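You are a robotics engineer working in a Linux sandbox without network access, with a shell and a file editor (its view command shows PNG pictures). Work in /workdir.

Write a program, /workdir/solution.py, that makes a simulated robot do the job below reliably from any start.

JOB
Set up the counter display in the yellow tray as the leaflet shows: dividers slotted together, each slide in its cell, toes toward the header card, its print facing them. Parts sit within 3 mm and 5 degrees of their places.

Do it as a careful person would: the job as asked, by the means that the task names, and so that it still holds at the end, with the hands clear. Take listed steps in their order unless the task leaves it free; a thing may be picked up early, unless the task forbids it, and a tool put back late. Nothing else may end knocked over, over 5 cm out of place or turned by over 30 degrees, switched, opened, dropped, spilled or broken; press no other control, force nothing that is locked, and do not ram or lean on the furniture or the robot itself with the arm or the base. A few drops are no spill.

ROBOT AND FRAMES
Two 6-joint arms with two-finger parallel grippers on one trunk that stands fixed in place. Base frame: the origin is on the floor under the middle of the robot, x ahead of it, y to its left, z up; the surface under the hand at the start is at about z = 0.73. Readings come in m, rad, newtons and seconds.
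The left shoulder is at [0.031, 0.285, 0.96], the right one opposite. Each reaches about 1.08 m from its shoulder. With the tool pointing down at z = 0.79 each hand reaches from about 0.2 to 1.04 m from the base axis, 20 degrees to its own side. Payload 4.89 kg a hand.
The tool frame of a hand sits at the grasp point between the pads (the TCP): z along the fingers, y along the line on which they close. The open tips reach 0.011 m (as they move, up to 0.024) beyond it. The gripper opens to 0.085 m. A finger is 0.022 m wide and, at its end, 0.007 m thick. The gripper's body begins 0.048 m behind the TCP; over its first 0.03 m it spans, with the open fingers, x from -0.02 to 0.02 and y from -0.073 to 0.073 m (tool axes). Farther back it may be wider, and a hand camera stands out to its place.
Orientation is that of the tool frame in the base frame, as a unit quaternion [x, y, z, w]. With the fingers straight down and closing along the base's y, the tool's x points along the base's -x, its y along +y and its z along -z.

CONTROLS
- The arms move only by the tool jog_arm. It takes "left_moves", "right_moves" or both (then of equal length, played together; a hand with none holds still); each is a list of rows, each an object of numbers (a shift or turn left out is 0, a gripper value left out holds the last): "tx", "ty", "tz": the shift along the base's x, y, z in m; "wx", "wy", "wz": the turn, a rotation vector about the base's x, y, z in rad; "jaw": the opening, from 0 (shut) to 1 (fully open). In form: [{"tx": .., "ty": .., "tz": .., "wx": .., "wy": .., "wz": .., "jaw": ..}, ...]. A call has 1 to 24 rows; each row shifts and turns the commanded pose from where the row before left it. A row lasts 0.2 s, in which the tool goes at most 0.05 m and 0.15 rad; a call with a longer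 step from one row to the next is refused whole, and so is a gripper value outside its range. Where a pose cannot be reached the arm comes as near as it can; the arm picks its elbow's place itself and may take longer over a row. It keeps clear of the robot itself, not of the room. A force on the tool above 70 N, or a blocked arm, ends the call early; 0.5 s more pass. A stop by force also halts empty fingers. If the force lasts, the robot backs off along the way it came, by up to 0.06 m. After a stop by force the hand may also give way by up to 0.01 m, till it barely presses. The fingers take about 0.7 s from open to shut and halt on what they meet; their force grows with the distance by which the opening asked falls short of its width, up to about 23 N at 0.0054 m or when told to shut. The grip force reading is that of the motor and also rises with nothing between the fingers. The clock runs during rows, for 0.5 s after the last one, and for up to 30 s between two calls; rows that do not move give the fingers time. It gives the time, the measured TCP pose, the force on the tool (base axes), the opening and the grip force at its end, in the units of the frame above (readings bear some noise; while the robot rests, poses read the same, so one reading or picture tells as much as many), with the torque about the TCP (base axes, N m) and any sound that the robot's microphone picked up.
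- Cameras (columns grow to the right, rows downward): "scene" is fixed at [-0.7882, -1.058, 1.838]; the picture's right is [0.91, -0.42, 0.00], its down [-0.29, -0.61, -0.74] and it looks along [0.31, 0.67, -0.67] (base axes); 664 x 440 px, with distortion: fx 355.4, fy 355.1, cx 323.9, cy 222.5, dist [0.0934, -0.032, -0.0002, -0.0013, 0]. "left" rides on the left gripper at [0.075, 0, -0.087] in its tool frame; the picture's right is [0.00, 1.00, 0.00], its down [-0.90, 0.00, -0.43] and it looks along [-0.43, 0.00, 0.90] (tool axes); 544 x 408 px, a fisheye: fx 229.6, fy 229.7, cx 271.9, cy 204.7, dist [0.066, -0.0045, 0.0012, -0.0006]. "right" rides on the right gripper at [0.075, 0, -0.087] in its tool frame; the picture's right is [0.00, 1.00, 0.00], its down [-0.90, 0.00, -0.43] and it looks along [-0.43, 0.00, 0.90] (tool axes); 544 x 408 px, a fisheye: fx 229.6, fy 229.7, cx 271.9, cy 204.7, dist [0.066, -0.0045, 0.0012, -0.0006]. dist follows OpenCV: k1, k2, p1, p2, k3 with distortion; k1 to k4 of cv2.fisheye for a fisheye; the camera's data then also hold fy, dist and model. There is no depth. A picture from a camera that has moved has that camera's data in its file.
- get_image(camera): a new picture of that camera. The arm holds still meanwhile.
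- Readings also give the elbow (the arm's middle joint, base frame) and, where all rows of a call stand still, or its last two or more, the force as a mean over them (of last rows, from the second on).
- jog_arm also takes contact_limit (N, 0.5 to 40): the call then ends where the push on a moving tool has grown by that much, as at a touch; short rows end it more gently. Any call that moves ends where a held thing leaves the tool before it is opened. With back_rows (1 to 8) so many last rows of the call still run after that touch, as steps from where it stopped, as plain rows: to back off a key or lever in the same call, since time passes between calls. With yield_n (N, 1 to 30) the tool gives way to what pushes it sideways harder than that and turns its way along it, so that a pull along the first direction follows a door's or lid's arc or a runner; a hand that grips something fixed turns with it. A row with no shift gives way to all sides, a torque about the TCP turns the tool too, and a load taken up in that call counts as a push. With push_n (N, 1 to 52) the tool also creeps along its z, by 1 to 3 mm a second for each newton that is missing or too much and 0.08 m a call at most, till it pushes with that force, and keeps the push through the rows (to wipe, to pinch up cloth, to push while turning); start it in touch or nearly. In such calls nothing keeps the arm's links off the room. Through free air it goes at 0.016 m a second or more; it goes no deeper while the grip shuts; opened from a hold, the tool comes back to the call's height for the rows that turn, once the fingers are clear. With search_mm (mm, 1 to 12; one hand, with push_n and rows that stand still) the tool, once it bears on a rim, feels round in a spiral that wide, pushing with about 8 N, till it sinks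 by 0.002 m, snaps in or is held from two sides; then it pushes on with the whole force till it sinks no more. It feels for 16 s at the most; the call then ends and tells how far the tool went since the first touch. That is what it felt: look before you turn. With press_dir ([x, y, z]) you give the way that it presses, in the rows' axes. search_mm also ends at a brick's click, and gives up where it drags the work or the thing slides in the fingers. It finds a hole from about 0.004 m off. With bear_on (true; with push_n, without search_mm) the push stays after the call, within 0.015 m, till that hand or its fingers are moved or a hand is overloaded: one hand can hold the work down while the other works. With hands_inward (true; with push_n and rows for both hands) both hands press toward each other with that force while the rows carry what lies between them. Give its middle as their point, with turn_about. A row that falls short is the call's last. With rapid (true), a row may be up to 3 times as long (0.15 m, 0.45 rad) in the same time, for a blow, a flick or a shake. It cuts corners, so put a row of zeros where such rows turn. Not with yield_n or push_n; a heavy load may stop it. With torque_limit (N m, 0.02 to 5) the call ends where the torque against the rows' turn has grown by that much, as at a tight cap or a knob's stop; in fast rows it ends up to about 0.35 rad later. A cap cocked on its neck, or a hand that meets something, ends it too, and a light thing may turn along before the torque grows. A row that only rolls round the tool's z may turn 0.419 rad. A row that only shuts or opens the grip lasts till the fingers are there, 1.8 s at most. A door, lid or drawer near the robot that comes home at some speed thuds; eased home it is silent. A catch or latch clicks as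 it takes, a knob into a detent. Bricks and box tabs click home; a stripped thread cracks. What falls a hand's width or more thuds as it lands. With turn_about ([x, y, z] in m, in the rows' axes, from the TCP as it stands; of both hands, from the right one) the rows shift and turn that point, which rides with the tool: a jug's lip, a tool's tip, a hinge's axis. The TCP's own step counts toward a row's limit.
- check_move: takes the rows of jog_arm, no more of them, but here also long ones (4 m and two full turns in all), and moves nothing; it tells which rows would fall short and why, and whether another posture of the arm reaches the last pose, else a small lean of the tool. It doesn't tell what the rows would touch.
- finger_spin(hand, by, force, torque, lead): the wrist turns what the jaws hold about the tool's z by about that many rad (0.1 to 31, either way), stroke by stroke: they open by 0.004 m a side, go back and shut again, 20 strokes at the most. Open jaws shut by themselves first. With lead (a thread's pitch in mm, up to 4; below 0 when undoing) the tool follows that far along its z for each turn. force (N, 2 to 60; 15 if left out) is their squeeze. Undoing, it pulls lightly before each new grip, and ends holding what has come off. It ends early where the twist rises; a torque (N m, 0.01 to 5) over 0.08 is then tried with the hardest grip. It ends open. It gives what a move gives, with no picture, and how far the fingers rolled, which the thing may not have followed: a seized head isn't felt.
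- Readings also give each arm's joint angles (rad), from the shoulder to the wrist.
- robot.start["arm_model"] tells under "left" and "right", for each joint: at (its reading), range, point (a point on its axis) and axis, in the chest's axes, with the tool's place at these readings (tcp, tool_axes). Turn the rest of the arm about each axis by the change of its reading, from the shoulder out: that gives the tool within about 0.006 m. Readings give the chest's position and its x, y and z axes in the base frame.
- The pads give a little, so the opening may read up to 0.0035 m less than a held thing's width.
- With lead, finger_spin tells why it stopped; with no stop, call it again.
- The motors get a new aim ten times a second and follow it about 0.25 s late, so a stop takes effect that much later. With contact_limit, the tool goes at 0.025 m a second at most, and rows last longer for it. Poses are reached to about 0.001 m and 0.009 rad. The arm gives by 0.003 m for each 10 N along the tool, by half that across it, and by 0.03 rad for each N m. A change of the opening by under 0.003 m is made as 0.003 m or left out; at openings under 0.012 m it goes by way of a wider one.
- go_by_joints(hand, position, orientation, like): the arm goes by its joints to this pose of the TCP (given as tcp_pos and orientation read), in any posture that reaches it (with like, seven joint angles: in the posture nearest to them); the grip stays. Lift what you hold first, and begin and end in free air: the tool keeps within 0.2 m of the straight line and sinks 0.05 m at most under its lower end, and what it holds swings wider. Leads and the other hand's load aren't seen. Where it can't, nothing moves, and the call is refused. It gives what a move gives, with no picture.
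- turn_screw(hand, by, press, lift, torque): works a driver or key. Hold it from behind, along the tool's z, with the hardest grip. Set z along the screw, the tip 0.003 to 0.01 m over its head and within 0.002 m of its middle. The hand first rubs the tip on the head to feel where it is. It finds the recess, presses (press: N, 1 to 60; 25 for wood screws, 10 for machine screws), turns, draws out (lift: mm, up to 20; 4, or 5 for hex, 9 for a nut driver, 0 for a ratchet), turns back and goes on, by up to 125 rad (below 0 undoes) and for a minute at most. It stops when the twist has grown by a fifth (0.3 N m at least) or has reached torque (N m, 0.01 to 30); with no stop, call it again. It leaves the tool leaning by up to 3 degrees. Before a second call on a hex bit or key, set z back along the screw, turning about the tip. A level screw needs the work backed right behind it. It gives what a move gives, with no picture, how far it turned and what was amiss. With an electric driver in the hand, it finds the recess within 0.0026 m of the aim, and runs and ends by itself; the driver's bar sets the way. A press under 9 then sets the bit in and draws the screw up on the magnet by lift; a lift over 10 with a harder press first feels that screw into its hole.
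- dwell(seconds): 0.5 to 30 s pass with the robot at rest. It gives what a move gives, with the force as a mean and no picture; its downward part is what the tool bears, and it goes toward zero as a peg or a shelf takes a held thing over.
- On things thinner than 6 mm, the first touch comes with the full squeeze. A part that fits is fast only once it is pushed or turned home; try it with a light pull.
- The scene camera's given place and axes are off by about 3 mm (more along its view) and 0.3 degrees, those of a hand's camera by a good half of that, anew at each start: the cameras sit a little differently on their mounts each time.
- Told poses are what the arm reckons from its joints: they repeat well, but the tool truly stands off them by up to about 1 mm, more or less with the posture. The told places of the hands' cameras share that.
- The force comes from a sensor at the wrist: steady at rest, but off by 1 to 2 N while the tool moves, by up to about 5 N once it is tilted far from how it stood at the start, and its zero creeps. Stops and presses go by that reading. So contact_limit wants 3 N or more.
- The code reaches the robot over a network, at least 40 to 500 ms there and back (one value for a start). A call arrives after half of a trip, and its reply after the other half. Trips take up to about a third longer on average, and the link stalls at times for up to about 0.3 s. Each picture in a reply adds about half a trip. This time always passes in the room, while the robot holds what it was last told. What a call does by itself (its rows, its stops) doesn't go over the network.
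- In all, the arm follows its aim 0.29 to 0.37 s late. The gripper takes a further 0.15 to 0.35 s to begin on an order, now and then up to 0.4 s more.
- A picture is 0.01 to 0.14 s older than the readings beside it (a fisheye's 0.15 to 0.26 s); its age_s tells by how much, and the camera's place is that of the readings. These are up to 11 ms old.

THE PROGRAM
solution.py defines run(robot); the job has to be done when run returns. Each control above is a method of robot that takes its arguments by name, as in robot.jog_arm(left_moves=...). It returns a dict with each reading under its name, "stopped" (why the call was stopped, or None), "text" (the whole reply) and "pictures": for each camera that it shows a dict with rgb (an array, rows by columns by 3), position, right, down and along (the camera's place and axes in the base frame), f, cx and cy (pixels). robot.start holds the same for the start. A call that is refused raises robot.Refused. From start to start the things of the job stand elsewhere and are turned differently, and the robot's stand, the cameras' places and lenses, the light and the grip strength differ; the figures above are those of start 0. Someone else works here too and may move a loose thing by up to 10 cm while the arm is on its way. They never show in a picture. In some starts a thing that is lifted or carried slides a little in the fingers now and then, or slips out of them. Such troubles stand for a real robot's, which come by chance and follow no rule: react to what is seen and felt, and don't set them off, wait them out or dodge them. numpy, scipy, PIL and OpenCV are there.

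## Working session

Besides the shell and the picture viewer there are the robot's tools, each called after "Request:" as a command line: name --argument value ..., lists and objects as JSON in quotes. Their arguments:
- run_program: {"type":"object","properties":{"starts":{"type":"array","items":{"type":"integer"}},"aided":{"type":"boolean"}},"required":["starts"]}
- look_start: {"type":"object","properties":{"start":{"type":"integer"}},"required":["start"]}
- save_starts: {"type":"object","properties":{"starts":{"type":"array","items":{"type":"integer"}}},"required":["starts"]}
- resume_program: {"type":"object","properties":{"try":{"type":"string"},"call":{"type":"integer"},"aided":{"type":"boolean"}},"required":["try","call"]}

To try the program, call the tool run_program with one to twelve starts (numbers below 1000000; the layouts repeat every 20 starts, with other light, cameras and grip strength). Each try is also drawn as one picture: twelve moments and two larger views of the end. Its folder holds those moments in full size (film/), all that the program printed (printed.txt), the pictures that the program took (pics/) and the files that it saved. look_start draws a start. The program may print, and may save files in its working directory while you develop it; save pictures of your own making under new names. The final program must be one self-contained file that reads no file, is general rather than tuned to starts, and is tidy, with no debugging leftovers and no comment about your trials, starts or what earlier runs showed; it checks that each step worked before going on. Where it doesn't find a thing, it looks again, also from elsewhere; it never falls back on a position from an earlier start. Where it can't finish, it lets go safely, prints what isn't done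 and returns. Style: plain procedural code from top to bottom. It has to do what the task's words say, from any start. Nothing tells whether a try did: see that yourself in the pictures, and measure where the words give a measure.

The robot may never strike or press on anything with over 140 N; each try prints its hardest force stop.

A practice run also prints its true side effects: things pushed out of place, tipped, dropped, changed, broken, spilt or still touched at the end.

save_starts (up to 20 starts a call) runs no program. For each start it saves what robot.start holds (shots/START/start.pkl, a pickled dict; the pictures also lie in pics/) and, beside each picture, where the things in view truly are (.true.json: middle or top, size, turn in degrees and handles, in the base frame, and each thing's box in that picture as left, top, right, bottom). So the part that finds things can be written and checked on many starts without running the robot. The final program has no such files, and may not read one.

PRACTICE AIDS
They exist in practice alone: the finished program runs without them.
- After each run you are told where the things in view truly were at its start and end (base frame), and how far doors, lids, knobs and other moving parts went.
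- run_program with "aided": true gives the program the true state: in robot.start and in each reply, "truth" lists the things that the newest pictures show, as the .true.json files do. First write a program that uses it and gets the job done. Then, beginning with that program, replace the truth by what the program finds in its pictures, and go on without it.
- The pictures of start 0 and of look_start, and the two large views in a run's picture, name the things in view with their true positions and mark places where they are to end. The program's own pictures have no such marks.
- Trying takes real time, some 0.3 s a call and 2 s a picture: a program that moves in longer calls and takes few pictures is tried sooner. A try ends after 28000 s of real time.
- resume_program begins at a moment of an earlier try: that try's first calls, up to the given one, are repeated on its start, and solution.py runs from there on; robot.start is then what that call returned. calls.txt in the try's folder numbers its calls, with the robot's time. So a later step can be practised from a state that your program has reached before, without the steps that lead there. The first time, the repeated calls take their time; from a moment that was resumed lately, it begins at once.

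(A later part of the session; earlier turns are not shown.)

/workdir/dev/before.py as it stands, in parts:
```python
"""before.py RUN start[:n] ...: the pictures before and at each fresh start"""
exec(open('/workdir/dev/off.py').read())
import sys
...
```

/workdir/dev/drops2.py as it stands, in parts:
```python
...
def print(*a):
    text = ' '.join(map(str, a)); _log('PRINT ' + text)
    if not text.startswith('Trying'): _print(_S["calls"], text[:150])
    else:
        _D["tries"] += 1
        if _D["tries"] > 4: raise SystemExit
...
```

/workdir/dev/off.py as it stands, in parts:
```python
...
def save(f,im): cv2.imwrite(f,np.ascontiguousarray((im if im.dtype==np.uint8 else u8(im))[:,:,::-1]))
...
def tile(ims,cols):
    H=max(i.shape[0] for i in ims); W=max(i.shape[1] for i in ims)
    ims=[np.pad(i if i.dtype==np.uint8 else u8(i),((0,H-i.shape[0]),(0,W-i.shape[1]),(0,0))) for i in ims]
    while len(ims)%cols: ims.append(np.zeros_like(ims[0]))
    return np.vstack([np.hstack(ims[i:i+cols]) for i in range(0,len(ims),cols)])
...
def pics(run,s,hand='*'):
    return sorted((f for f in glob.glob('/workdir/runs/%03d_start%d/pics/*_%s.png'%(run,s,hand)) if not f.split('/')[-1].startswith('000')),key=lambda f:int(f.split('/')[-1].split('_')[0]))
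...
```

Request:
run_program --starts '[717,702,724,725,726,727,728,729,730,731,732,733]'

```text
start 717: the program ran to its end; ended at 1128 s after 381 calls; force stops 0; side effects: none; picture: runs/048_start717/film.png
truly, at the start (base frame, m): display tray middle [0.84, 0.006, 0.756], turned -89.0 degrees; three-slot divider middle [0.77, 0.31, 0.755], turned -18.0 degrees; one-slot divider middle [0.781, 0.346, 0.755], turned -18.0 degrees; one-slot divider middle [0.758, 0.274, 0.755], turned -18.0 degrees; one-slot divider middle [0.747, 0.238, 0.755], turned -18.0 degrees; header card middle [0.792, 0.38, 0.805], turned -18.0 degrees; blue slide middle [0.92, -0.295, 0.752], turned -92.0 degrees; blue slide middle [0.717, -0.379, 0.752], turned -93.0 degrees; pink slide middle [0.966, -0.482, 0.752], turned -91.0 degrees; pink slide middle [0.701, -0.203, 0.752], turned -92.0 degrees; orange slide middle [0.72, -0.464, 0.752], turned -91.0 degrees; orange slide middle [0.934, -0.217, 0.752], turned -88.0 degrees; green slide middle [0.7, -0.296, 0.752], turned -95.0 degrees; green slide middle [0.892, -0.375, 0.752], turned -91.0 degrees; card stand middle [0.77, 0.31, 0.741], turned -108.0 degrees; yellow sole layer middle [0.705, 0.544, 0.745], turned -90.0 degrees
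truly, at the end (base frame, m): display tray middle [0.755, 0.014, 0.756], turned -92.0 degrees; three-slot divider middle [0.753, 0.014, 0.751], turned -92.0 degrees; one-slot divider middle [0.772, 0.194, 0.744], turned -14.0 degrees; one-slot divider middle [0.753, 0.015, 0.751], turned -2.0 degrees; one-slot divider middle [0.75, -0.053, 0.751], turned -2.0 degrees; header card middle [0.791, 0.38, 0.805], turned -17.0 degrees; blue slide middle [0.92, -0.295, 0.752], turned -92.0 degrees; blue slide middle [0.717, -0.379, 0.752], turned -93.0 degrees; pink slide middle [0.966, -0.482, 0.752], turned -91.0 degrees; pink slide middle [0.701, -0.203, 0.752], turned -92.0 degrees; orange slide middle [0.72, -0.464, 0.752], turned -91.0 degrees; orange slide middle [0.934, -0.217, 0.752], turned -88.0 degrees; green slide middle [0.7, -0.296, 0.752], turned -95.0 degrees; green slide middle [0.892, -0.375, 0.752], turned -91.0 degrees; yellow sole layer middle [0.705, 0.544, 0.745], turned -90.0 degrees; black sole layer middle [0.705, 0.632, 0.745], turned -90.0 degrees
Trying again: the left hand did not get to its place (stopped in row 10 (left hand): the held thing left the tool; the commanded pose is now the measured one).
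Trying again: the left fingers did not get hold.
Trying again: the fallen card was not found.
Trying again: the card lies so that it cannot be taken.
Trying again: the left fingers did not get hold.
Trying again: the left fingers did not get hold.
Trying again: the left fingers did not get hold.
Trying again: the left fingers did not get hold.
Trying again: the left fingers did not get hold.
Stopped: the left hand did not get to its place (stopped in row 7 (left hand): the held thing left the tool; the commanded pose is now the measured one). Not done: a long divider, the blue slides, the pink slides, the orange slides, the green slides, checking the slides, the header card, putting the tray back, the last check.

start 702: the program ran to its end; ended at 996 s after 428 calls; force stops 0; side effects: none; picture: runs/048_start702/film.png
truly, at the start (base frame, m): display tray middle [0.775, -0.012, 0.756], turned -91.0 degrees; three-slot divider middle [0.796, 0.304, 0.755], turned 27.0 degrees; one-slot divider middle [0.779, 0.338, 0.755], turned 27.0 degrees; one-slot divider middle [0.814, 0.27, 0.755], turned 27.0 degrees; one-slot divider middle [0.831, 0.236, 0.755], turned 27.0 degrees; header card middle [0.763, 0.369, 0.805], turned 27.0 degrees; blue slide middle [0.86, -0.284, 0.752], turned -88.0 degrees; blue slide middle [0.676, -0.371, 0.752], turned -84.0 degrees; pink slide middle [0.867, -0.464, 0.752], turned -97.0 degrees; pink slide middle [0.707, -0.202, 0.752], turned -88.0 degrees; orange slide middle [0.702, -0.475, 0.752], turned -103.0 degrees; orange slide middle [0.912, -0.207, 0.752], turned -90.0 degrees; green slide middle [0.69, -0.286, 0.752], turned -95.0 degrees; green slide middle [0.903, -0.376, 0.752], turned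 -80.0 degrees; card stand middle [0.796, 0.304, 0.741], turned -63.0 degrees; yellow sole layer middle [0.705, 0.544, 0.745], turned -90.0 degrees
truly, at the end (base frame, m): display tray middle [0.754, -0.01, 0.756], turned -91.0 degrees; three-slot divider middle [0.752, -0.01, 0.751], turned -91.0 degrees; one-slot divider middle [0.752, 0.058, 0.751], turned -1.0 degrees; one-slot divider middle [0.751, -0.009, 0.751], turned -1.0 degrees; one-slot divider middle [0.751, -0.077, 0.751], turned -1.0 degrees; header card middle [0.902, -0.013, 0.801], turned -91.0 degrees; blue slide middle [0.825, 0.09, 0.756], turned -91.0 degrees; blue slide middle [0.825, 0.024, 0.756], turned -91.0 degrees; pink slide middle [0.824, -0.044, 0.756], turned -91.0 degrees; pink slide middle [0.823, -0.111, 0.756], turned -91.0 degrees; orange slide middle [0.679, 0.092, 0.756], turned -91.0 degrees; orange slide middle [0.679, 0.026, 0.756], turned -92.0 degrees; green slide middle [0.677, -0.041, 0.756], turned -92.0 degrees; green slide middle [0.678, -0.109, 0.756], turned -92.0 degrees; yellow sole layer middle [0.705, 0.544, 0.745], turned -90.0 degrees; black sole layer middle [0.705, 0.632, 0.745], turned -90.0 degrees
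Trying again: the right hand did not get to its place (stopped in row 7 (right hand): the held thing left the tool; the commanded pose is now the measured one).
Trying again: the right hand did not get to its place (stopped in row 5 (right hand): the held thing left the tool; the commanded pose is now the measured one).

start 724: the program ran to its end; ended at 721 s after 320 calls; force stops 0; side effects: none; picture: runs/048_start724/film.png
truly, at the start (base frame, m): display tray middle [0.582, 0.162, 0.756], turned -93.0 degrees; three-slot divider middle [0.658, 0.462, 0.755], turned 24.0 degrees; one-slot divider middle [0.643, 0.497, 0.755], turned 24.0 degrees; one-slot divider middle [0.674, 0.428, 0.755], turned 24.0 degrees; one-slot divider middle [0.69, 0.393, 0.755], turned 24.0 degrees; header card middle [0.628, 0.529, 0.805], turned 24.0 degrees; blue slide middle [0.675, -0.126, 0.752], turned -85.0 degrees; blue slide middle [0.488, -0.224, 0.752], turned -86.0 degrees; pink slide middle [0.707, -0.313, 0.752], turned -104.0 degrees; pink slide middle [0.479, -0.047, 0.752], turned -76.0 degrees; orange slide middle [0.536, -0.33, 0.752], turned -99.0 degrees; orange slide middle [0.664, -0.04, 0.752], turned -92.0 degrees; green slide middle [0.493, -0.145, 0.752], turned -85.0 degrees; green slide middle [0.668, -0.224, 0.752], turned -89.0 degrees; card stand middle [0.658, 0.462, 0.741], turned -66.0 degrees; leaflet middle [0.883, 0.025, 0.863], turned -87.0 degrees
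truly, at the end (base frame, m): display tray middle [0.583, 0.167, 0.756], turned -93.0 degrees; three-slot divider middle [0.581, 0.168, 0.751], turned -93.0 degrees; one-slot divider middle [0.583, 0.235, 0.751], turned -3.0 degrees; one-slot divider middle [0.581, 0.168, 0.751], turned -2.0 degrees; one-slot divider middle [0.577, 0.101, 0.751], turned -3.0 degrees; header card middle [0.729, 0.161, 0.801], turned -93.0 degrees; blue slide middle [0.658, 0.265, 0.756], turned -92.0 degrees; blue slide middle [0.655, 0.198, 0.756], turned -93.0 degrees; pink slide middle [0.652, 0.132, 0.756], turned -93.0 degrees; pink slide middle [0.649, 0.065, 0.756], turned -93.0 degrees; orange slide middle [0.512, 0.271, 0.756], turned -92.0 degrees; orange slide middle [0.508, 0.205, 0.756], turned -94.0 degrees; green slide middle [0.506, 0.138, 0.756], turned -93.0 degrees; green slide middle [0.503, 0.071, 0.756], turned -92.0 degrees; card stand middle [0.659, 0.462, 0.741], turned -66.0 degrees; yellow sole layer middle [0.505, 0.694, 0.745], turned -90.0 degrees

start 725: the program ran to its end; ended at 889 s after 380 calls; force stops 0; side effects: none; picture: runs/048_start725/film.png
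truly, at the start (base frame, m): display tray middle [0.72, 0.154, 0.756], turned 93.0 degrees; three-slot divider middle [0.853, 0.429, 0.755], turned 1.0 degrees; one-slot divider middle [0.852, 0.467, 0.755], turned 1.0 degrees; one-slot divider middle [0.854, 0.391, 0.755], turned 1.0 degrees; one-slot divider middle [0.855, 0.353, 0.755], turned 1.0 degrees; header card middle [0.851, 0.502, 0.805], turned 1.0 degrees; blue slide middle [0.81, -0.138, 0.752], turned -97.0 degrees; blue slide middle [0.627, -0.223, 0.752], turned -95.0 degrees; pink slide middle [0.836, -0.308, 0.752], turned -89.0 degrees; pink slide middle [0.634, -0.044, 0.752], turned -95.0 degrees; orange slide middle [0.651, -0.326, 0.752], turned -77.0 degrees; orange slide middle [0.818, -0.046, 0.752], turned -96.0 degrees; green slide middle [0.656, -0.124, 0.752], turned -91.0 degrees; green slide middle [0.851, -0.225, 0.752], turned -83.0 degrees
truly, at the end (base frame, m): display tray middle [0.685, 0.152, 0.756], turned 93.0 degrees; three-slot divider middle [0.687, 0.153, 0.751], turned -88.0 degrees; one-slot divider middle [0.69, 0.085, 0.751], turned 3.0 degrees; one-slot divider middle [0.687, 0.152, 0.751], turned 3.0 degrees; one-slot divider middle [0.685, 0.219, 0.751], turned 2.0 degrees; header card middle [0.537, 0.146, 0.801], turned 93.0 degrees; blue slide middle [0.619, 0.05, 0.756], turned 95.0 degrees; blue slide middle [0.616, 0.115, 0.756], turned 92.0 degrees; pink slide middle [0.614, 0.182, 0.756], turned 92.0 degrees; pink slide middle [0.61, 0.249, 0.756], turned 92.0 degrees; orange slide middle [0.765, 0.055, 0.756], turned 94.0 degrees; orange slide middle [0.762, 0.123, 0.756], turned 93.0 degrees; green slide middle [0.759, 0.189, 0.756], turned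 94.0 degrees; green slide middle [0.756, 0.256, 0.756], turned 93.0 degrees; yellow sole layer middle [0.655, 0.694, 0.745], turned -90.0 degrees
Trying again: the left hand did not get to its place (stopped in row 11 (left hand): the held thing left the tool; the commanded pose is now the measured one).
Trying again: the pink slide is not where it was.

start 726: the program ran to its end; ended at 804 s after 339 calls; force stops 0; side effects: none; picture: runs/048_start726/film.png
truly, at the start (base frame, m): display tray middle [0.773, 0.041, 0.756], turned -85.0 degrees; three-slot divider middle [0.762, 0.364, 0.755], turned -7.0 degrees; one-slot divider middle [0.767, 0.402, 0.755], turned -7.0 degrees; one-slot divider middle [0.757, 0.326, 0.755], turned -7.0 degrees; one-slot divider middle [0.752, 0.289, 0.755], turned -7.0 degrees; header card middle [0.771, 0.436, 0.805], turned -7.0 degrees; blue slide middle [0.857, -0.247, 0.752], turned -84.0 degrees; blue slide middle [0.684, -0.322, 0.752], turned -84.0 degrees; pink slide middle [0.915, -0.448, 0.752], turned 83.0 degrees; pink slide middle [0.696, -0.157, 0.752], turned -87.0 degrees; orange slide middle [0.696, -0.408, 0.752], turned -85.0 degrees; orange slide middle [0.87, -0.158, 0.752], turned -87.0 degrees; green slide middle [0.696, -0.234, 0.752], turned -88.0 degrees; green slide middle [0.858, -0.347, 0.752], turned -90.0 degrees; card stand middle [0.762, 0.364, 0.741], turned -97.0 degrees
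truly, at the end (base frame, m): display tray middle [0.744, 0.038, 0.756], turned -86.0 degrees; three-slot divider middle [0.742, 0.038, 0.751], turned -86.0 degrees; one-slot divider middle [0.736, 0.105, 0.751], turned 4.0 degrees; one-slot divider middle [0.741, 0.038, 0.751], turned 4.0 degrees; one-slot divider middle [0.747, -0.028, 0.751], turned 4.0 degrees; header card middle [0.892, 0.05, 0.801], turned -86.0 degrees; blue slide middle [0.807, 0.143, 0.756], turned -85.0 degrees; blue slide middle [0.811, 0.077, 0.756], turned -86.0 degrees; pink slide middle [0.816, 0.01, 0.756], turned -85.0 degrees; pink slide middle [0.822, -0.057, 0.756], turned -86.0 degrees; orange slide middle [0.662, 0.132, 0.756], turned -85.0 degrees; orange slide middle [0.667, 0.067, 0.756], turned -86.0 degrees; green slide middle [0.672, -0.001, 0.756], turned -85.0 degrees; green slide middle [0.677, -0.066, 0.756], turned -86.0 degrees; yellow sole layer middle [0.705, 0.594, 0.745], turned -90.0 degrees; card stand middle [0.762, 0.367, 0.741], turned -98.0 degrees

start 727: the program ran to its end; ended at 792 s after 356 calls; force stops 0; side effects: none; picture: runs/048_start727/film.png
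truly, at the start (base frame, m): display tray middle [0.705, 0.001, 0.756], turned -82.0 degrees; three-slot divider middle [0.695, 0.291, 0.755], turned 8.0 degrees; one-slot divider middle [0.69, 0.329, 0.755], turned 8.0 degrees; one-slot divider middle [0.701, 0.254, 0.755], turned 8.0 degrees; one-slot divider middle [0.706, 0.216, 0.755], turned 8.0 degrees; header card middle [0.686, 0.364, 0.805], turned 8.0 degrees; blue slide middle [0.79, -0.298, 0.752], turned -89.0 degrees; blue slide middle [0.617, -0.377, 0.752], turned -89.0 degrees; pink slide middle [0.794, -0.468, 0.752], turned 80.0 degrees; pink slide middle [0.597, -0.202, 0.752], turned -88.0 degrees; orange slide middle [0.602, -0.472, 0.752], turned -95.0 degrees; orange slide middle [0.755, -0.209, 0.752], turned -94.0 degrees; green slide middle [0.592, -0.286, 0.752], turned -95.0 degrees; green slide middle [0.801, -0.371, 0.752], turned -91.0 degrees; card stand middle [0.695, 0.291, 0.741], turned -82.0 degrees
truly, at the end (base frame, m): display tray middle [0.704, 0.003, 0.756], turned -83.0 degrees; three-slot divider middle [0.702, 0.002, 0.751], turned -83.0 degrees; one-slot divider middle [0.694, 0.069, 0.751], turned 7.0 degrees; one-slot divider middle [0.702, 0.002, 0.751], turned 7.0 degrees; one-slot divider middle [0.71, -0.065, 0.751], turned 7.0 degrees; header card middle [0.852, 0.02, 0.801], turned -83.0 degrees; blue slide middle [0.764, 0.112, 0.756], turned -84.0 degrees; blue slide middle [0.771, 0.045, 0.756], turned -84.0 degrees; pink slide middle [0.779, -0.021, 0.756], turned -83.0 degrees; pink slide middle [0.787, -0.087, 0.756], turned -84.0 degrees; orange slide middle [0.618, 0.094, 0.756], turned -84.0 degrees; orange slide middle [0.626, 0.028, 0.756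], turned -84.0 degrees; green slide middle [0.634, -0.038, 0.756], turned -85.0 degrees; green slide middle [0.641, -0.105, 0.756], turned -84.0 degrees; yellow sole layer middle [0.605, 0.544, 0.745], turned -90.0 degrees; black sole layer middle [0.605, 0.632, 0.745], turned -90.0 degrees

start 728: the program ran to its end; ended at 810 s after 339 calls; force stops 0; side effects: none; picture: runs/048_start728/film.png
truly, at the start (base frame, m): display tray middle [0.74, -0.013, 0.756], turned -92.0 degrees; three-slot divider middle [0.863, 0.28, 0.755], turned -15.0 degrees; one-slot divider middle [0.872, 0.316, 0.755], turned -15.0 degrees; one-slot divider middle [0.853, 0.243, 0.755], turned -15.0 degrees; one-slot divider middle [0.843, 0.206, 0.755], turned -15.0 degrees; header card middle [0.882, 0.35, 0.805], turned -15.0 degrees; blue slide middle [0.817, -0.289, 0.752], turned -86.0 degrees; blue slide middle [0.624, -0.373, 0.752], turned -91.0 degrees; pink slide middle [0.941, -0.466, 0.752], turned -85.0 degrees; pink slide middle [0.637, -0.216, 0.752], turned -89.0 degrees; orange slide middle [0.691, -0.49, 0.752], turned 120.0 degrees; orange slide middle [0.794, -0.202, 0.752], turned -89.0 degrees; green slide middle [0.648, -0.291, 0.752], turned -91.0 degrees; green slide middle [0.804, -0.366, 0.752], turned -94.0 degrees; card stand middle [0.863, 0.28, 0.741], turned -105.0 degrees; yellow sole layer middle [0.655, 0.544, 0.745], turned -90.0 degrees
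truly, at the end (base frame, m): display tray middle [0.736, -0.01, 0.756], turned -92.0 degrees; three-slot divider middle [0.734, -0.01, 0.751], turned -92.0 degrees; one-slot divider middle [0.737, 0.057, 0.751], turned -2.0 degrees; one-slot divider middle [0.734, -0.01, 0.751], turned -2.0 degrees; one-slot divider middle [0.731, -0.077, 0.751], turned -2.0 degrees; header card middle [0.885, -0.016, 0.801], turned -93.0 degrees; blue slide middle [0.812, 0.088, 0.756], turned -93.0 degrees; blue slide middle [0.808, 0.021, 0.756], turned -93.0 degrees; pink slide middle [0.806, -0.046, 0.756], turned -92.0 degrees; pink slide middle [0.803, -0.113, 0.756], turned -93.0 degrees; orange slide middle [0.666, 0.094, 0.756], turned -93.0 degrees; orange slide middle [0.662, 0.027, 0.756], turned -93.0 degrees; green slide middle [0.659, -0.041, 0.756], turned -93.0 degrees; green slide middle [0.656, -0.106, 0.756], turned -94.0 degrees; yellow sole layer middle [0.655, 0.544, 0.745], turned -90.0 degrees; black sole layer middle [0.655, 0.632, 0.745], turned -90.0 degrees

start 729: the program ran to its end; ended at 846 s after 325 calls; force stops 0; side effects: none; picture: runs/048_start729/film.png
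truly, at the start (base frame, m): display tray middle [0.705, -0.006, 0.756], turned -93.0 degrees; three-slot divider middle [0.768, 0.305, 0.755], turned -12.0 degrees; one-slot divider middle [0.776, 0.342, 0.755], turned -12.0 degrees; one-slot divider middle [0.76, 0.268, 0.755], turned -12.0 degrees; one-slot divider middle [0.752, 0.23, 0.755], turned -12.0 degrees; header card middle [0.783, 0.376, 0.805], turned -12.0 degrees; blue slide middle [0.777, -0.291, 0.752], turned -97.0 degrees; blue slide middle [0.639, -0.385, 0.752], turned -77.0 degrees; pink slide middle [0.778, -0.503, 0.752], turned 86.0 degrees; pink slide middle [0.615, -0.203, 0.752], turned -90.0 degrees; orange slide middle [0.571, -0.487, 0.752], turned 106.0 degrees; orange slide middle [0.77, -0.208, 0.752], turned -87.0 degrees; green slide middle [0.621, -0.298, 0.752], turned -89.0 degrees; green slide middle [0.891, -0.414, 0.752], turned 102.0 degrees; card stand middle [0.768, 0.305, 0.741], turned -102.0 degrees
truly, at the end (base frame, m): display tray middle [0.707, -0.007, 0.756], turned -92.0 degrees; three-slot divider middle [0.705, -0.006, 0.751], turned -92.0 degrees; one-slot divider middle [0.707, 0.061, 0.751], turned -2.0 degrees; one-slot divider middle [0.704, -0.007, 0.751], turned -2.0 degrees; one-slot divider middle [0.702, -0.073, 0.751], turned -2.0 degrees; header card middle [0.855, -0.013, 0.801], turned -92.0 degrees; blue slide middle [0.782, 0.091, 0.756], turned -91.0 degrees; blue slide middle [0.779, 0.024, 0.756], turned -92.0 degrees; pink slide middle [0.776, -0.042, 0.756], turned -92.0 degrees; pink slide middle [0.773, -0.109, 0.756], turned -94.0 degrees; orange slide middle [0.636, 0.098, 0.756], turned -92.0 degrees; orange slide middle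 [0.633, 0.031, 0.756], turned -92.0 degrees; green slide middle [0.63, -0.036, 0.756], turned -92.0 degrees; green slide middle [0.627, -0.103, 0.756], turned -93.0 degrees; yellow sole layer middle [0.605, 0.544, 0.745], turned -90.0 degrees; black sole layer middle [0.605, 0.632, 0.745], turned -90.0 degrees

start 730: the program ran to its end; ended at 821 s after 371 calls; force stops 0; side effects: none; picture: runs/048_start730/film.png
truly, at the start (base frame, m): display tray middle [0.727, 0.135, 0.756], turned -89.0 degrees; three-slot divider middle [0.729, 0.417, 0.755], turned -16.0 degrees; one-slot divider middle [0.739, 0.453, 0.755], turned -16.0 degrees; one-slot divider middle [0.718, 0.38, 0.755], turned -16.0 degrees; one-slot divider middle [0.708, 0.344, 0.755], turned -16.0 degrees; header card middle [0.749, 0.487, 0.805], turned -16.0 degrees; blue slide middle [0.832, -0.189, 0.752], turned -94.0 degrees; blue slide middle [0.659, -0.29, 0.752], turned -79.0 degrees; pink slide middle [0.842, -0.404, 0.752], turned 112.0 degrees; pink slide middle [0.649, -0.104, 0.752], turned -101.0 degrees; orange slide middle [0.626, -0.387, 0.752], turned 82.0 degrees; orange slide middle [0.816, -0.096, 0.752], turned -85.0 degrees; green slide middle [0.645, -0.19, 0.752], turned -86.0 degrees; green slide middle [0.839, -0.272, 0.752], turned -95.0 degrees; card stand middle [0.729, 0.417, 0.741], turned -106.0 degrees
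truly, at the end (base frame, m): display tray middle [0.727, 0.134, 0.756], turned -91.0 degrees; three-slot divider middle [0.725, 0.134, 0.751], turned -91.0 degrees; one-slot divider middle [0.725, 0.2, 0.751], turned -1.0 degrees; one-slot divider middle [0.725, 0.134, 0.751], turned -1.0 degrees; one-slot divider middle [0.724, 0.067, 0.751], turned -1.0 degrees; header card middle [0.875, 0.132, 0.801], turned -91.0 degrees; blue slide middle [0.799, 0.234, 0.756], turned -92.0 degrees; blue slide middle [0.798, 0.166, 0.756], turned -91.0 degrees; pink slide middle [0.798, 0.098, 0.756], turned -92.0 degrees; pink slide middle [0.796, 0.033, 0.756], turned -90.0 degrees; orange slide middle [0.653, 0.235, 0.756], turned -90.0 degrees; orange slide middle [0.653, 0.169, 0.756], turned -90.0 degrees; green slide middle [0.652, 0.101, 0.756], turned -89.0 degrees; green slide middle [0.651, 0.034, 0.756], turned -91.0 degrees; yellow sole layer middle [0.655, 0.644, 0.745], turned -90.0 degrees; card stand middle [0.729, 0.417, 0.741], turned -107.0 degrees
Trying again: the slide slipped out of the fingers.

start 731: the program ran to its end; ended at 832 s after 350 calls; force stops 0; side effects: none; picture: runs/048_start731/film.png
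truly, at the start (base frame, m): display tray middle [0.624, -0.012, 0.756], turned -89.0 degrees; three-slot divider middle [0.733, 0.276, 0.755], turned 17.0 degrees; one-slot divider middle [0.722, 0.313, 0.755], turned 17.0 degrees; one-slot divider middle [0.744, 0.24, 0.755], turned 17.0 degrees; one-slot divider middle [0.755, 0.204, 0.755], turned 17.0 degrees; header card middle [0.712, 0.346, 0.805], turned 17.0 degrees; blue slide middle [0.713, -0.299, 0.752], turned -95.0 degrees; blue slide middle [0.556, -0.386, 0.752], turned -88.0 degrees; pink slide middle [0.749, -0.469, 0.752], turned -90.0 degrees; pink slide middle [0.509, -0.208, 0.752], turned 83.0 degrees; orange slide middle [0.577, -0.473, 0.752], turned -86.0 degrees; orange slide middle [0.681, -0.206, 0.752], turned -84.0 degrees; green slide middle [0.557, -0.287, 0.752], turned -89.0 degrees; green slide middle [0.716, -0.383, 0.752], turned -86.0 degrees; card stand middle [0.733, 0.276, 0.741], turned -73.0 degrees; yellow sole layer middle [0.555, 0.544, 0.745], turned -90.0 degrees
truly, at the end (base frame, m): display tray middle [0.622, -0.012, 0.756], turned -89.0 degrees; three-slot divider middle [0.62, -0.012, 0.751], turned -89.0 degrees; one-slot divider middle [0.618, 0.054, 0.751], turned 1.0 degrees; one-slot divider middle [0.62, -0.012, 0.751], turned 1.0 degrees; one-slot divider middle [0.621, -0.08, 0.751], turned 1.0 degrees; header card middle [0.771, -0.01, 0.801], turned -89.0 degrees; blue slide middle [0.691, 0.09, 0.756], turned -89.0 degrees; blue slide middle [0.692, 0.023, 0.756], turned -89.0 degrees; pink slide middle [0.694, -0.043, 0.756], turned -89.0 degrees; pink slide middle [0.695, -0.111, 0.756], turned -91.0 degrees; orange slide middle [0.545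, 0.087, 0.756], turned -89.0 degrees; orange slide middle [0.545, 0.02, 0.756], turned -90.0 degrees; green slide middle [0.548, -0.047, 0.756], turned -89.0 degrees; green slide middle [0.549, -0.114, 0.756], turned -89.0 degrees; yellow sole layer middle [0.555, 0.544, 0.745], turned -90.0 degrees; black sole layer middle [0.555, 0.632, 0.745], turned -90.0 degrees
Trying again: the right hand did not get to its place (stopped in row 7 (right hand): the held thing left the tool; the commanded pose is now the measured one).

start 732: the program ran to its end; ended at 688 s after 324 calls; force stops 0; side effects: none; picture: runs/048_start732/film.png
truly, at the start (base frame, m): display tray middle [0.74, 0.089, 0.756], turned -92.0 degrees; three-slot divider middle [0.756, 0.371, 0.755], turned 6.0 degrees; one-slot divider middle [0.752, 0.408, 0.755], turned 6.0 degrees; one-slot divider middle [0.76, 0.333, 0.755], turned 6.0 degrees; one-slot divider middle [0.764, 0.295, 0.755], turned 6.0 degrees; header card middle [0.749, 0.443, 0.805], turned 6.0 degrees; blue slide middle [0.759, -0.197, 0.752], turned -90.0 degrees; blue slide middle [0.587, -0.284, 0.752], turned -94.0 degrees; pink slide middle [0.792, -0.363, 0.752], turned -87.0 degrees; pink slide middle [0.589, -0.103, 0.752], turned -92.0 degrees; orange slide middle [0.633, -0.395, 0.752], turned -92.0 degrees; orange slide middle [0.782, -0.117, 0.752], turned -92.0 degrees; green slide middle [0.576, -0.198, 0.752], turned -96.0 degrees; green slide middle [0.831, -0.282, 0.752], turned 97.0 degrees; card stand middle [0.756, 0.371, 0.741], turned -84.0 degrees
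truly, at the end (base frame, m): display tray middle [0.715, 0.089, 0.756], turned -92.0 degrees; three-slot divider middle [0.712, 0.089, 0.751], turned -92.0 degrees; one-slot divider middle [0.715, 0.156, 0.751], turned -2.0 degrees; one-slot divider middle [0.712, 0.09, 0.751], turned -2.0 degrees; one-slot divider middle [0.709, 0.022, 0.751], turned -2.0 degrees; header card middle [0.863, 0.084, 0.801], turned -92.0 degrees; blue slide middle [0.789, 0.188, 0.756], turned -93.0 degrees; blue slide middle [0.786, 0.121, 0.756], turned -93.0 degrees; pink slide middle [0.784, 0.053, 0.756], turned -92.0 degrees; pink slide middle [0.782, -0.013, 0.756], turned -94.0 degrees; orange slide middle [0.643, 0.192, 0.756], turned -92.0 degrees; orange slide middle [0.64, 0.126, 0.756], turned -93.0 degrees; green slide middle [0.637, 0.059, 0.756], turned -93.0 degrees; green slide middle [0.636, -0.007, 0.756], turned -93.0 degrees; yellow sole layer middle [0.605, 0.644, 0.745], turned -90.0 degrees; black sole layer middle [0.605, 0.732, 0.745], turned -90.0 degrees

start 733: the program ran to its end; ended at 890 s after 385 calls; force stops 0; side effects: none; picture: runs/048_start733/film.png
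truly, at the start (base frame, m): display tray middle [0.833, 0.092, 0.756], turned 89.0 degrees; three-slot divider middle [0.822, 0.356, 0.755], turned 4.0 degrees; one-slot divider middle [0.82, 0.394, 0.755], turned 4.0 degrees; one-slot divider middle [0.824, 0.318, 0.755], turned 4.0 degrees; one-slot divider middle [0.827, 0.28, 0.755], turned 4.0 degrees; header card middle [0.817, 0.429, 0.805], turned 4.0 degrees; blue slide middle [0.894, -0.189, 0.752], turned -91.0 degrees; blue slide middle [0.685, -0.278, 0.752], turned -93.0 degrees; pink slide middle [0.89, -0.364, 0.752], turned -96.0 degrees; pink slide middle [0.689, -0.103, 0.752], turned -84.0 degrees; orange slide middle [0.707, -0.38, 0.752], turned -59.0 degrees; orange slide middle [0.863, -0.115, 0.752], turned -94.0 degrees; green slide middle [0.684, -0.187, 0.752], turned -98.0 degrees; green slide middle [0.838, -0.273, 0.752], turned -94.0 degrees; card stand middle [0.822, 0.356, 0.741], turned -86.0 degrees
truly, at the end (base frame, m): display tray middle [0.746, 0.078, 0.756], turned 88.0 degrees; three-slot divider middle [0.748, 0.078, 0.751], turned -92.0 degrees; one-slot divider middle [0.746, 0.011, 0.751], turned -2.0 degrees; one-slot divider middle [0.748, 0.078, 0.751], turned -2.0 degrees; one-slot divider middle [0.751, 0.145, 0.751], turned -2.0 degrees; header card middle [0.598, 0.084, 0.801], turned 88.0 degrees; blue slide middle [0.672, -0.019, 0.756], turned 91.0 degrees; blue slide middle [0.675, 0.046, 0.756], turned 88.0 degrees; pink slide middle [0.677, 0.114, 0.756], turned 90.0 degrees; pink slide middle [0.679, 0.182, 0.756], turned 89.0 degrees; orange slide middle [0.819, -0.024, 0.756], turned 90.0 degrees; orange slide middle [0.82, 0.041, 0.756],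 turned 91.0 degrees; green slide middle [0.824, 0.109, 0.756], turned 89.0 degrees; green slide middle [0.825, 0.177, 0.756], turned 89.0 degrees; yellow sole layer middle [0.705, 0.644, 0.745], turned -90.0 degrees
Trying again: the left fingers did not get hold.
Trying again: the right hand did not get to its place (stopped in row 23 (right hand): the held thing left the tool; the commanded pose is now the measured one).
```

```bash
cd /workdir && cp solution.py bak/solution_048.py && cat > /tmp/v048.txt <<'EOF'
start 702
truly, at the end (base frame, m): display tray middle [0.754, -0.01, 0.756], turned -91.0 degrees; three-slot divider middle [0.752, -0.01, 0.751], turned -91.0 degrees; one-slot divider middle [0.752, 0.058, 0.751], turned -1.0 degrees; one-slot divider middle [0.751, -0.009, 0.751], turned -1.0 degrees; one-slot divider middle [0.751, -0.077, 0.751], turned -1.0 degrees; header card middle [0.902, -0.013, 0.801], turned -91.0 degrees; blue slide middle [0.825, 0.09, 0.756], turned -91.0 degrees; blue slide middle [0.825, 0.024, 0.756], turned -91.0 degrees; pink slide middle [0.824, -0.044, 0.756], turned -91.0 degrees; pink slide middle [0.823, -0.111, 0.756], turned -91.0 degrees; orange slide middle [0.679, 0.092, 0.756], turned -91.0 degrees; orange slide middle [0.679, 0.026, 0.756], turned -92.0 degrees; green slide middle [0.677, -0.041, 0.756], turned -92.0 degrees; green slide middle [0.678, -0.109, 0.756], turned -92.0 degrees
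start 724
truly, at the end (base frame, m): display tray middle [0.583, 0.167, 0.756], turned -93.0 degrees; three-slot divider middle [0.581, 0.168, 0.751], turned -93.0 degrees; one-slot divider middle [0.583, 0.235, 0.751], turned -3.0 degrees; one-slot divider middle [0.581, 0.168, 0.751], turned -2.0 degrees; one-slot divider middle [0.577, 0.101, 0.751], turned -3.0 degrees; header card middle [0.729, 0.161, 0.801], turned -93.0 degrees; blue slide middle [0.658, 0.265, 0.756], turned -92.0 degrees; blue slide middle [0.655, 0.198, 0.756], turned -93.0 degrees; pink slide middle [0.652, 0.132, 0.756], turned -93.0 degrees; pink slide middle [0.649, 0.065, 0.756], turned -93.0 degrees; orange slide middle [0.512, 0.271, 0.756], turned -92.0 degrees; orange slide middle [0.508, 0.205, 0.756], turned -94.0 degrees; green slide middle [0.506, 0.138, 0.756], turned -93.0 degrees; green slide middle [0.503, 0.071, 0.756], turned -92.0 degrees
start 725
truly, at the end (base frame, m): display tray middle [0.685, 0.152, 0.756], turned 93.0 degrees; three-slot divider middle [0.687, 0.153, 0.751], turned -88.0 degrees; one-slot divider middle [0.69, 0.085, 0.751], turned 3.0 degrees; one-slot divider middle [0.687, 0.152, 0.751], turned 3.0 degrees; one-slot divider middle [0.685, 0.219, 0.751], turned 2.0 degrees; header card middle [0.537, 0.146, 0.801], turned 93.0 degrees; blue slide middle [0.619, 0.05, 0.756], turned 95.0 degrees; blue slide middle [0.616, 0.115, 0.756], turned 92.0 degrees; pink slide middle [0.614, 0.182, 0.756], turned 92.0 degrees; pink slide middle [0.61, 0.249, 0.756], turned 92.0 degrees; orange slide middle [0.765, 0.055, 0.756], turned 94.0 degrees; orange slide middle [0.762, 0.123, 0.756], turned 93.0 degrees; green slide middle [0.759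, 0.189, 0.756], turned 94.0 degrees; green slide middle [0.756, 0.256, 0.756], turned 93.0 degrees
start 726
truly, at the end (base frame, m): display tray middle [0.744, 0.038, 0.756], turned -86.0 degrees; three-slot divider middle [0.742, 0.038, 0.751], turned -86.0 degrees; one-slot divider middle [0.736, 0.105, 0.751], turned 4.0 degrees; one-slot divider middle [0.741, 0.038, 0.751], turned 4.0 degrees; one-slot divider middle [0.747, -0.028, 0.751], turned 4.0 degrees; header card middle [0.892, 0.05, 0.801], turned -86.0 degrees; blue slide middle [0.807, 0.143, 0.756], turned -85.0 degrees; blue slide middle [0.811, 0.077, 0.756], turned -86.0 degrees; pink slide middle [0.816, 0.01, 0.756], turned -85.0 degrees; pink slide middle [0.822, -0.057, 0.756], turned -86.0 degrees; orange slide middle [0.662, 0.132, 0.756], turned -85.0 degrees; orange slide middle [0.667, 0.067, 0.756], turned -86.0 degrees; green slide middle [0.672, -0.001, 0.756], turned -85.0 degrees; green slide middle [0.677, -0.066, 0.756], turned -86.0 degrees
start 727
truly, at the end (base frame, m): display tray middle [0.704, 0.003, 0.756], turned -83.0 degrees; three-slot divider middle [0.702, 0.002, 0.751], turned -83.0 degrees; one-slot divider middle [0.694, 0.069, 0.751], turned 7.0 degrees; one-slot divider middle [0.702, 0.002, 0.751], turned 7.0 degrees; one-slot divider middle [0.71, -0.065, 0.751], turned 7.0 degrees; header card middle [0.852, 0.02, 0.801], turned -83.0 degrees; blue slide middle [0.764, 0.112, 0.756], turned -84.0 degrees; blue slide middle [0.771, 0.045, 0.756], turned -84.0 degrees; pink slide middle [0.779, -0.021, 0.756], turned -83.0 degrees; pink slide middle [0.787, -0.087, 0.756], turned -84.0 degrees; orange slide middle [0.618, 0.094, 0.756], turned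 -84.0 degrees; orange slide middle [0.626, 0.028, 0.756], turned -84.0 degrees; green slide middle [0.634, -0.038, 0.756], turned -85.0 degrees; green slide middle [0.641, -0.105, 0.756], turned -84.0 degrees
start 728
truly, at the end (base frame, m): display tray middle [0.736, -0.01, 0.756], turned -92.0 degrees; three-slot divider middle [0.734, -0.01, 0.751], turned -92.0 degrees; one-slot divider middle [0.737, 0.057, 0.751], turned -2.0 degrees; one-slot divider middle [0.734, -0.01, 0.751], turned -2.0 degrees; one-slot divider middle [0.731, -0.077, 0.751], turned -2.0 degrees; header card middle [0.885, -0.016, 0.801], turned -93.0 degrees; blue slide middle [0.812, 0.088, 0.756], turned -93.0 degrees; blue slide middle [0.808, 0.021, 0.756], turned -93.0 degrees; pink slide middle [0.806, -0.046, 0.756], turned -92.0 degrees; pink slide middle [0.803, -0.113, 0.756], turned -93.0 degrees; orange slide middle [0.666, 0.094, 0.756], turned -93.0 degrees; orange slide middle [0.662, 0.027, 0.756], turned -93.0 degrees; green slide middle [0.659, -0.041, 0.756], turned -93.0 degrees; green slide middle [0.656, -0.106, 0.756], turned -94.0 degrees
start 729
truly, at the end (base frame, m): display tray middle [0.707, -0.007, 0.756], turned -92.0 degrees; three-slot divider middle [0.705, -0.006, 0.751], turned -92.0 degrees; one-slot divider middle [0.707, 0.061, 0.751], turned -2.0 degrees; one-slot divider middle [0.704, -0.007, 0.751], turned -2.0 degrees; one-slot divider middle [0.702, -0.073, 0.751], turned -2.0 degrees; header card middle [0.855, -0.013, 0.801], turned -92.0 degrees; blue slide middle [0.782, 0.091, 0.756], turned -91.0 degrees; blue slide middle [0.779, 0.024, 0.756], turned -92.0 degrees; pink slide middle [0.776, -0.042, 0.756], turned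 -92.0 degrees; pink slide middle [0.773, -0.109, 0.756], turned -94.0 degrees; orange slide middle [0.636, 0.098, 0.756], turned -92.0 degrees; orange slide middle [0.633, 0.031, 0.756], turned -92.0 degrees; green slide middle [0.63, -0.036, 0.756], turned -92.0 degrees; green slide middle [0.627, -0.103, 0.756], turned -93.0 degrees
start 730
truly, at the end (base frame, m): display tray middle [0.727, 0.134, 0.756], turned -91.0 degrees; three-slot divider middle [0.725, 0.134, 0.751], turned -91.0 degrees; one-slot divider middle [0.725, 0.2, 0.751], turned -1.0 degrees; one-slot divider middle [0.725, 0.134, 0.751], turned -1.0 degrees; one-slot divider middle [0.724, 0.067, 0.751], turned -1.0 degrees; header card middle [0.875, 0.132, 0.801], turned -91.0 degrees; blue slide middle [0.799, 0.234, 0.756], turned -92.0 degrees; blue slide middle [0.798, 0.166, 0.756], turned -91.0 degrees; pink slide middle [0.798, 0.098, 0.756], turned -92.0 degrees; pink slide middle [0.796, 0.033, 0.756], turned -90.0 degrees; orange slide middle [0.653, 0.235, 0.756], turned -90.0 degrees; orange slide middle [0.653, 0.169, 0.756], turned -90.0 degrees; green slide middle [0.652, 0.101, 0.756], turned -89.0 degrees; green slide middle [0.651, 0.034, 0.756], turned -91.0 degrees
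start 731
truly, at the end (base frame, m): display tray middle [0.622, -0.012, 0.756], turned -89.0 degrees; three-slot divider middle [0.62, -0.012, 0.751], turned -89.0 degrees; one-slot divider middle [0.618, 0.054, 0.751], turned 1.0 degrees; one-slot divider middle [0.62, -0.012, 0.751], turned 1.0 degrees; one-slot divider middle [0.621, -0.08, 0.751], turned 1.0 degrees; header card middle [0.771, -0.01, 0.801], turned -89.0 degrees; blue slide middle [0.691, 0.09, 0.756], turned -89.0 degrees; blue slide middle [0.692, 0.023, 0.756], turned -89.0 degrees; pink slide middle [0.694, -0.043, 0.756], turned -89.0 degrees; pink slide middle [0.695, -0.111, 0.756], turned -91.0 degrees; orange slide middle [0.545, 0.087, 0.756], turned -89.0 degrees; orange slide middle [0.545, 0.02, 0.756], turned -90.0 degrees; green slide middle [0.548, -0.047, 0.756], turned -89.0 degrees; green slide middle [0.549, -0.114, 0.756], turned -89.0 degrees
start 732
truly, at the end (base frame, m): display tray middle [0.715, 0.089, 0.756], turned -92.0 degrees; three-slot divider middle [0.712, 0.089, 0.751], turned -92.0 degrees; one-slot divider middle [0.715, 0.156, 0.751], turned -2.0 degrees; one-slot divider middle [0.712, 0.09, 0.751], turned -2.0 degrees; one-slot divider middle [0.709, 0.022, 0.751], turned -2.0 degrees; header card middle [0.863, 0.084, 0.801], turned -92.0 degrees; blue slide middle [0.789, 0.188, 0.756], turned -93.0 degrees; blue slide middle [0.786, 0.121, 0.756], turned -93.0 degrees; pink slide middle [0.784, 0.053, 0.756], turned -92.0 degrees; pink slide middle [0.782, -0.013, 0.756], turned -94.0 degrees; orange slide middle [0.643, 0.192, 0.756], turned -92.0 degrees; orange slide middle [0.64, 0.126, 0.756], turned -93.0 degrees; green slide middle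 [0.637, 0.059, 0.756], turned -93.0 degrees; green slide middle [0.636, -0.007, 0.756], turned -93.0 degrees
start 733
truly, at the end (base frame, m): display tray middle [0.746, 0.078, 0.756], turned 88.0 degrees; three-slot divider middle [0.748, 0.078, 0.751], turned -92.0 degrees; one-slot divider middle [0.746, 0.011, 0.751], turned -2.0 degrees; one-slot divider middle [0.748, 0.078, 0.751], turned -2.0 degrees; one-slot divider middle [0.751, 0.145, 0.751], turned -2.0 degrees; header card middle [0.598, 0.084, 0.801], turned 88.0 degrees; blue slide middle [0.672, -0.019, 0.756], turned 91.0 degrees; blue slide middle [0.675, 0.046, 0.756], turned 88.0 degrees; pink slide middle [0.677, 0.114, 0.756], turned 90.0 degrees; pink slide middle [0.679, 0.182, 0.756], turned 89.0 degrees; orange slide middle [0.819, -0.024, 0.756], turned 90.0 degrees; orange slide middle [0.82, 0.041, 0.756], turned 91.0 degrees; green slide middle [0.824, 0.109, 0.756], turned 89.0 degrees; green slide middle [0.825, 0.177, 0.756], turned 89.0 degrees
EOF
python3 dev/verdict.py < /tmp/v048.txt
cat > /tmp/seq.py <<'EOF'
exec(open('/workdir/dev/off.py').read())
run,s,a,b,cols,sc,out=sys.argv[1:8]
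fs=[f for f in pics(int(run),int(s)) if int(a)<=int(f.split('/')[-1].split('_')[0])<=int(b)]
ims=[]
for f in fs:
    im=cv2.imread(f)[:,:,::-1][::-1,::-1].copy(); cv2.putText(im,f.split('/')[-1],(5,25),0,0.9,(255,0,0),2); ims.append(cv2.resize(im,None,fx=float(sc),fy=float(sc),interpolation=cv2.INTER_AREA))
print([f.split('/')[-1][:-4] for f in fs])
save(out,tile(ims,int(cols)))
EOF
python3 /tmp/seq.py 48 717 150 260 6 0.7 /tmp/a.png; python3 /tmp/seq.py 48 733 0 62 5 0.7 /tmp/b.png;  ls runs/048_start717/pics/*.png | wc -l
```

```text
start 702
   parts 13 worst 2.2 mm (green slide) angle 1.2 | 0.0 1.3 1.4 0.1 1.2 1.4 1.5 0.7 0.8 1.4 1.6 2.2 0.6
start 724
   parts 13 worst 2.4 mm (header card) angle 1.5 | 0.9 1.3 0.9 1.4 2.4 0.8 0.7 1.6 1.6 0.6 2.0 1.3 1.3
start 725
   parts 13 worst 1.6 mm (blue slide) angle 2.5 | 0.9 0.2 0.1 0.9 0.6 1.6 0.6 1.4 0.4 0.7 1.3 0.6 0.6
start 726
   parts 13 worst 1.9 mm (green slide) angle 0.7 | 0.2 1.0 1.0 1.0 0.9 0.6 1.3 1.3 0.4 0.7 1.3 0.3 1.9
start 727
   parts 13 worst 1.7 mm (pink slide) angle 1.7 | 0.8 0.4 0.8 1.2 0.6 1.5 0.6 1.1 1.7 0.2 0.6 1.2 0.6
start 728
   parts 13 worst 1.4 mm (green slide) angle 1.6 | 0.1 0.1 0.1 0.2 0.7 1.0 0.7 0.7 0.6 0.7 0.6 1.0 1.4
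start 729
   parts 13 worst 1.6 mm (pink slide) angle 1.5 | 0.9 1.3 1.0 0.9 0.6 0.8 0.7 1.6 1.6 1.4 1.4 1.3 1.3
start 730
   parts 13 worst 1.7 mm (pink slide) angle 1.7 | 0.0 1.3 0.0 0.2 0.5 0.4 0.7 1.7 0.8 0.5 0.8 0.6 0.5
start 731
   parts 13 worst 1.3 mm (orange slide) angle 2.1 | 0.0 1.2 0.0 1.0 1.1 0.1 0.3 1.1 0.1 0.0 1.3 0.3 0.0
start 732
   parts 13 worst 2.0 mm (green slide) angle 1.9 | 1.0 0.4 1.4 1.6 0.5 1.2 1.6 0.8 1.0 0.7 1.5 2.0 1.8
start 733
   parts 13 worst 1.9 mm (green slide) angle 3.0 | 0.1 0.3 0.1 0.7 0.9 1.1 1.5 0.8 1.2 1.9 0.9 1.9 1.3
['151_right', '154_left', '157_left', '159_left', '168_left', '171_left', '174_left', '176_left', '178_left', '180_left', '191_left', '194_left', '196_left', '199_left', '201_left', '203_left', '206_left', '209_left', '211_left', '213_left', '215_left', '217_left', '220_left', '222_left', '224_left', '226_left', '228_left', '230_left', '233_left', '235_left', '237_left', '240_left', '244_left', '246_left', '248_left', '250_left', '252_left', '256_left', '258_left', '260_left']
['004_right', '006_right', '009_right', '012_right', '014_right', '021_left', '023_left', '026_left', '029_left', '032_left', '043_left', '048_left', '059_left', '062_left']
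125
```

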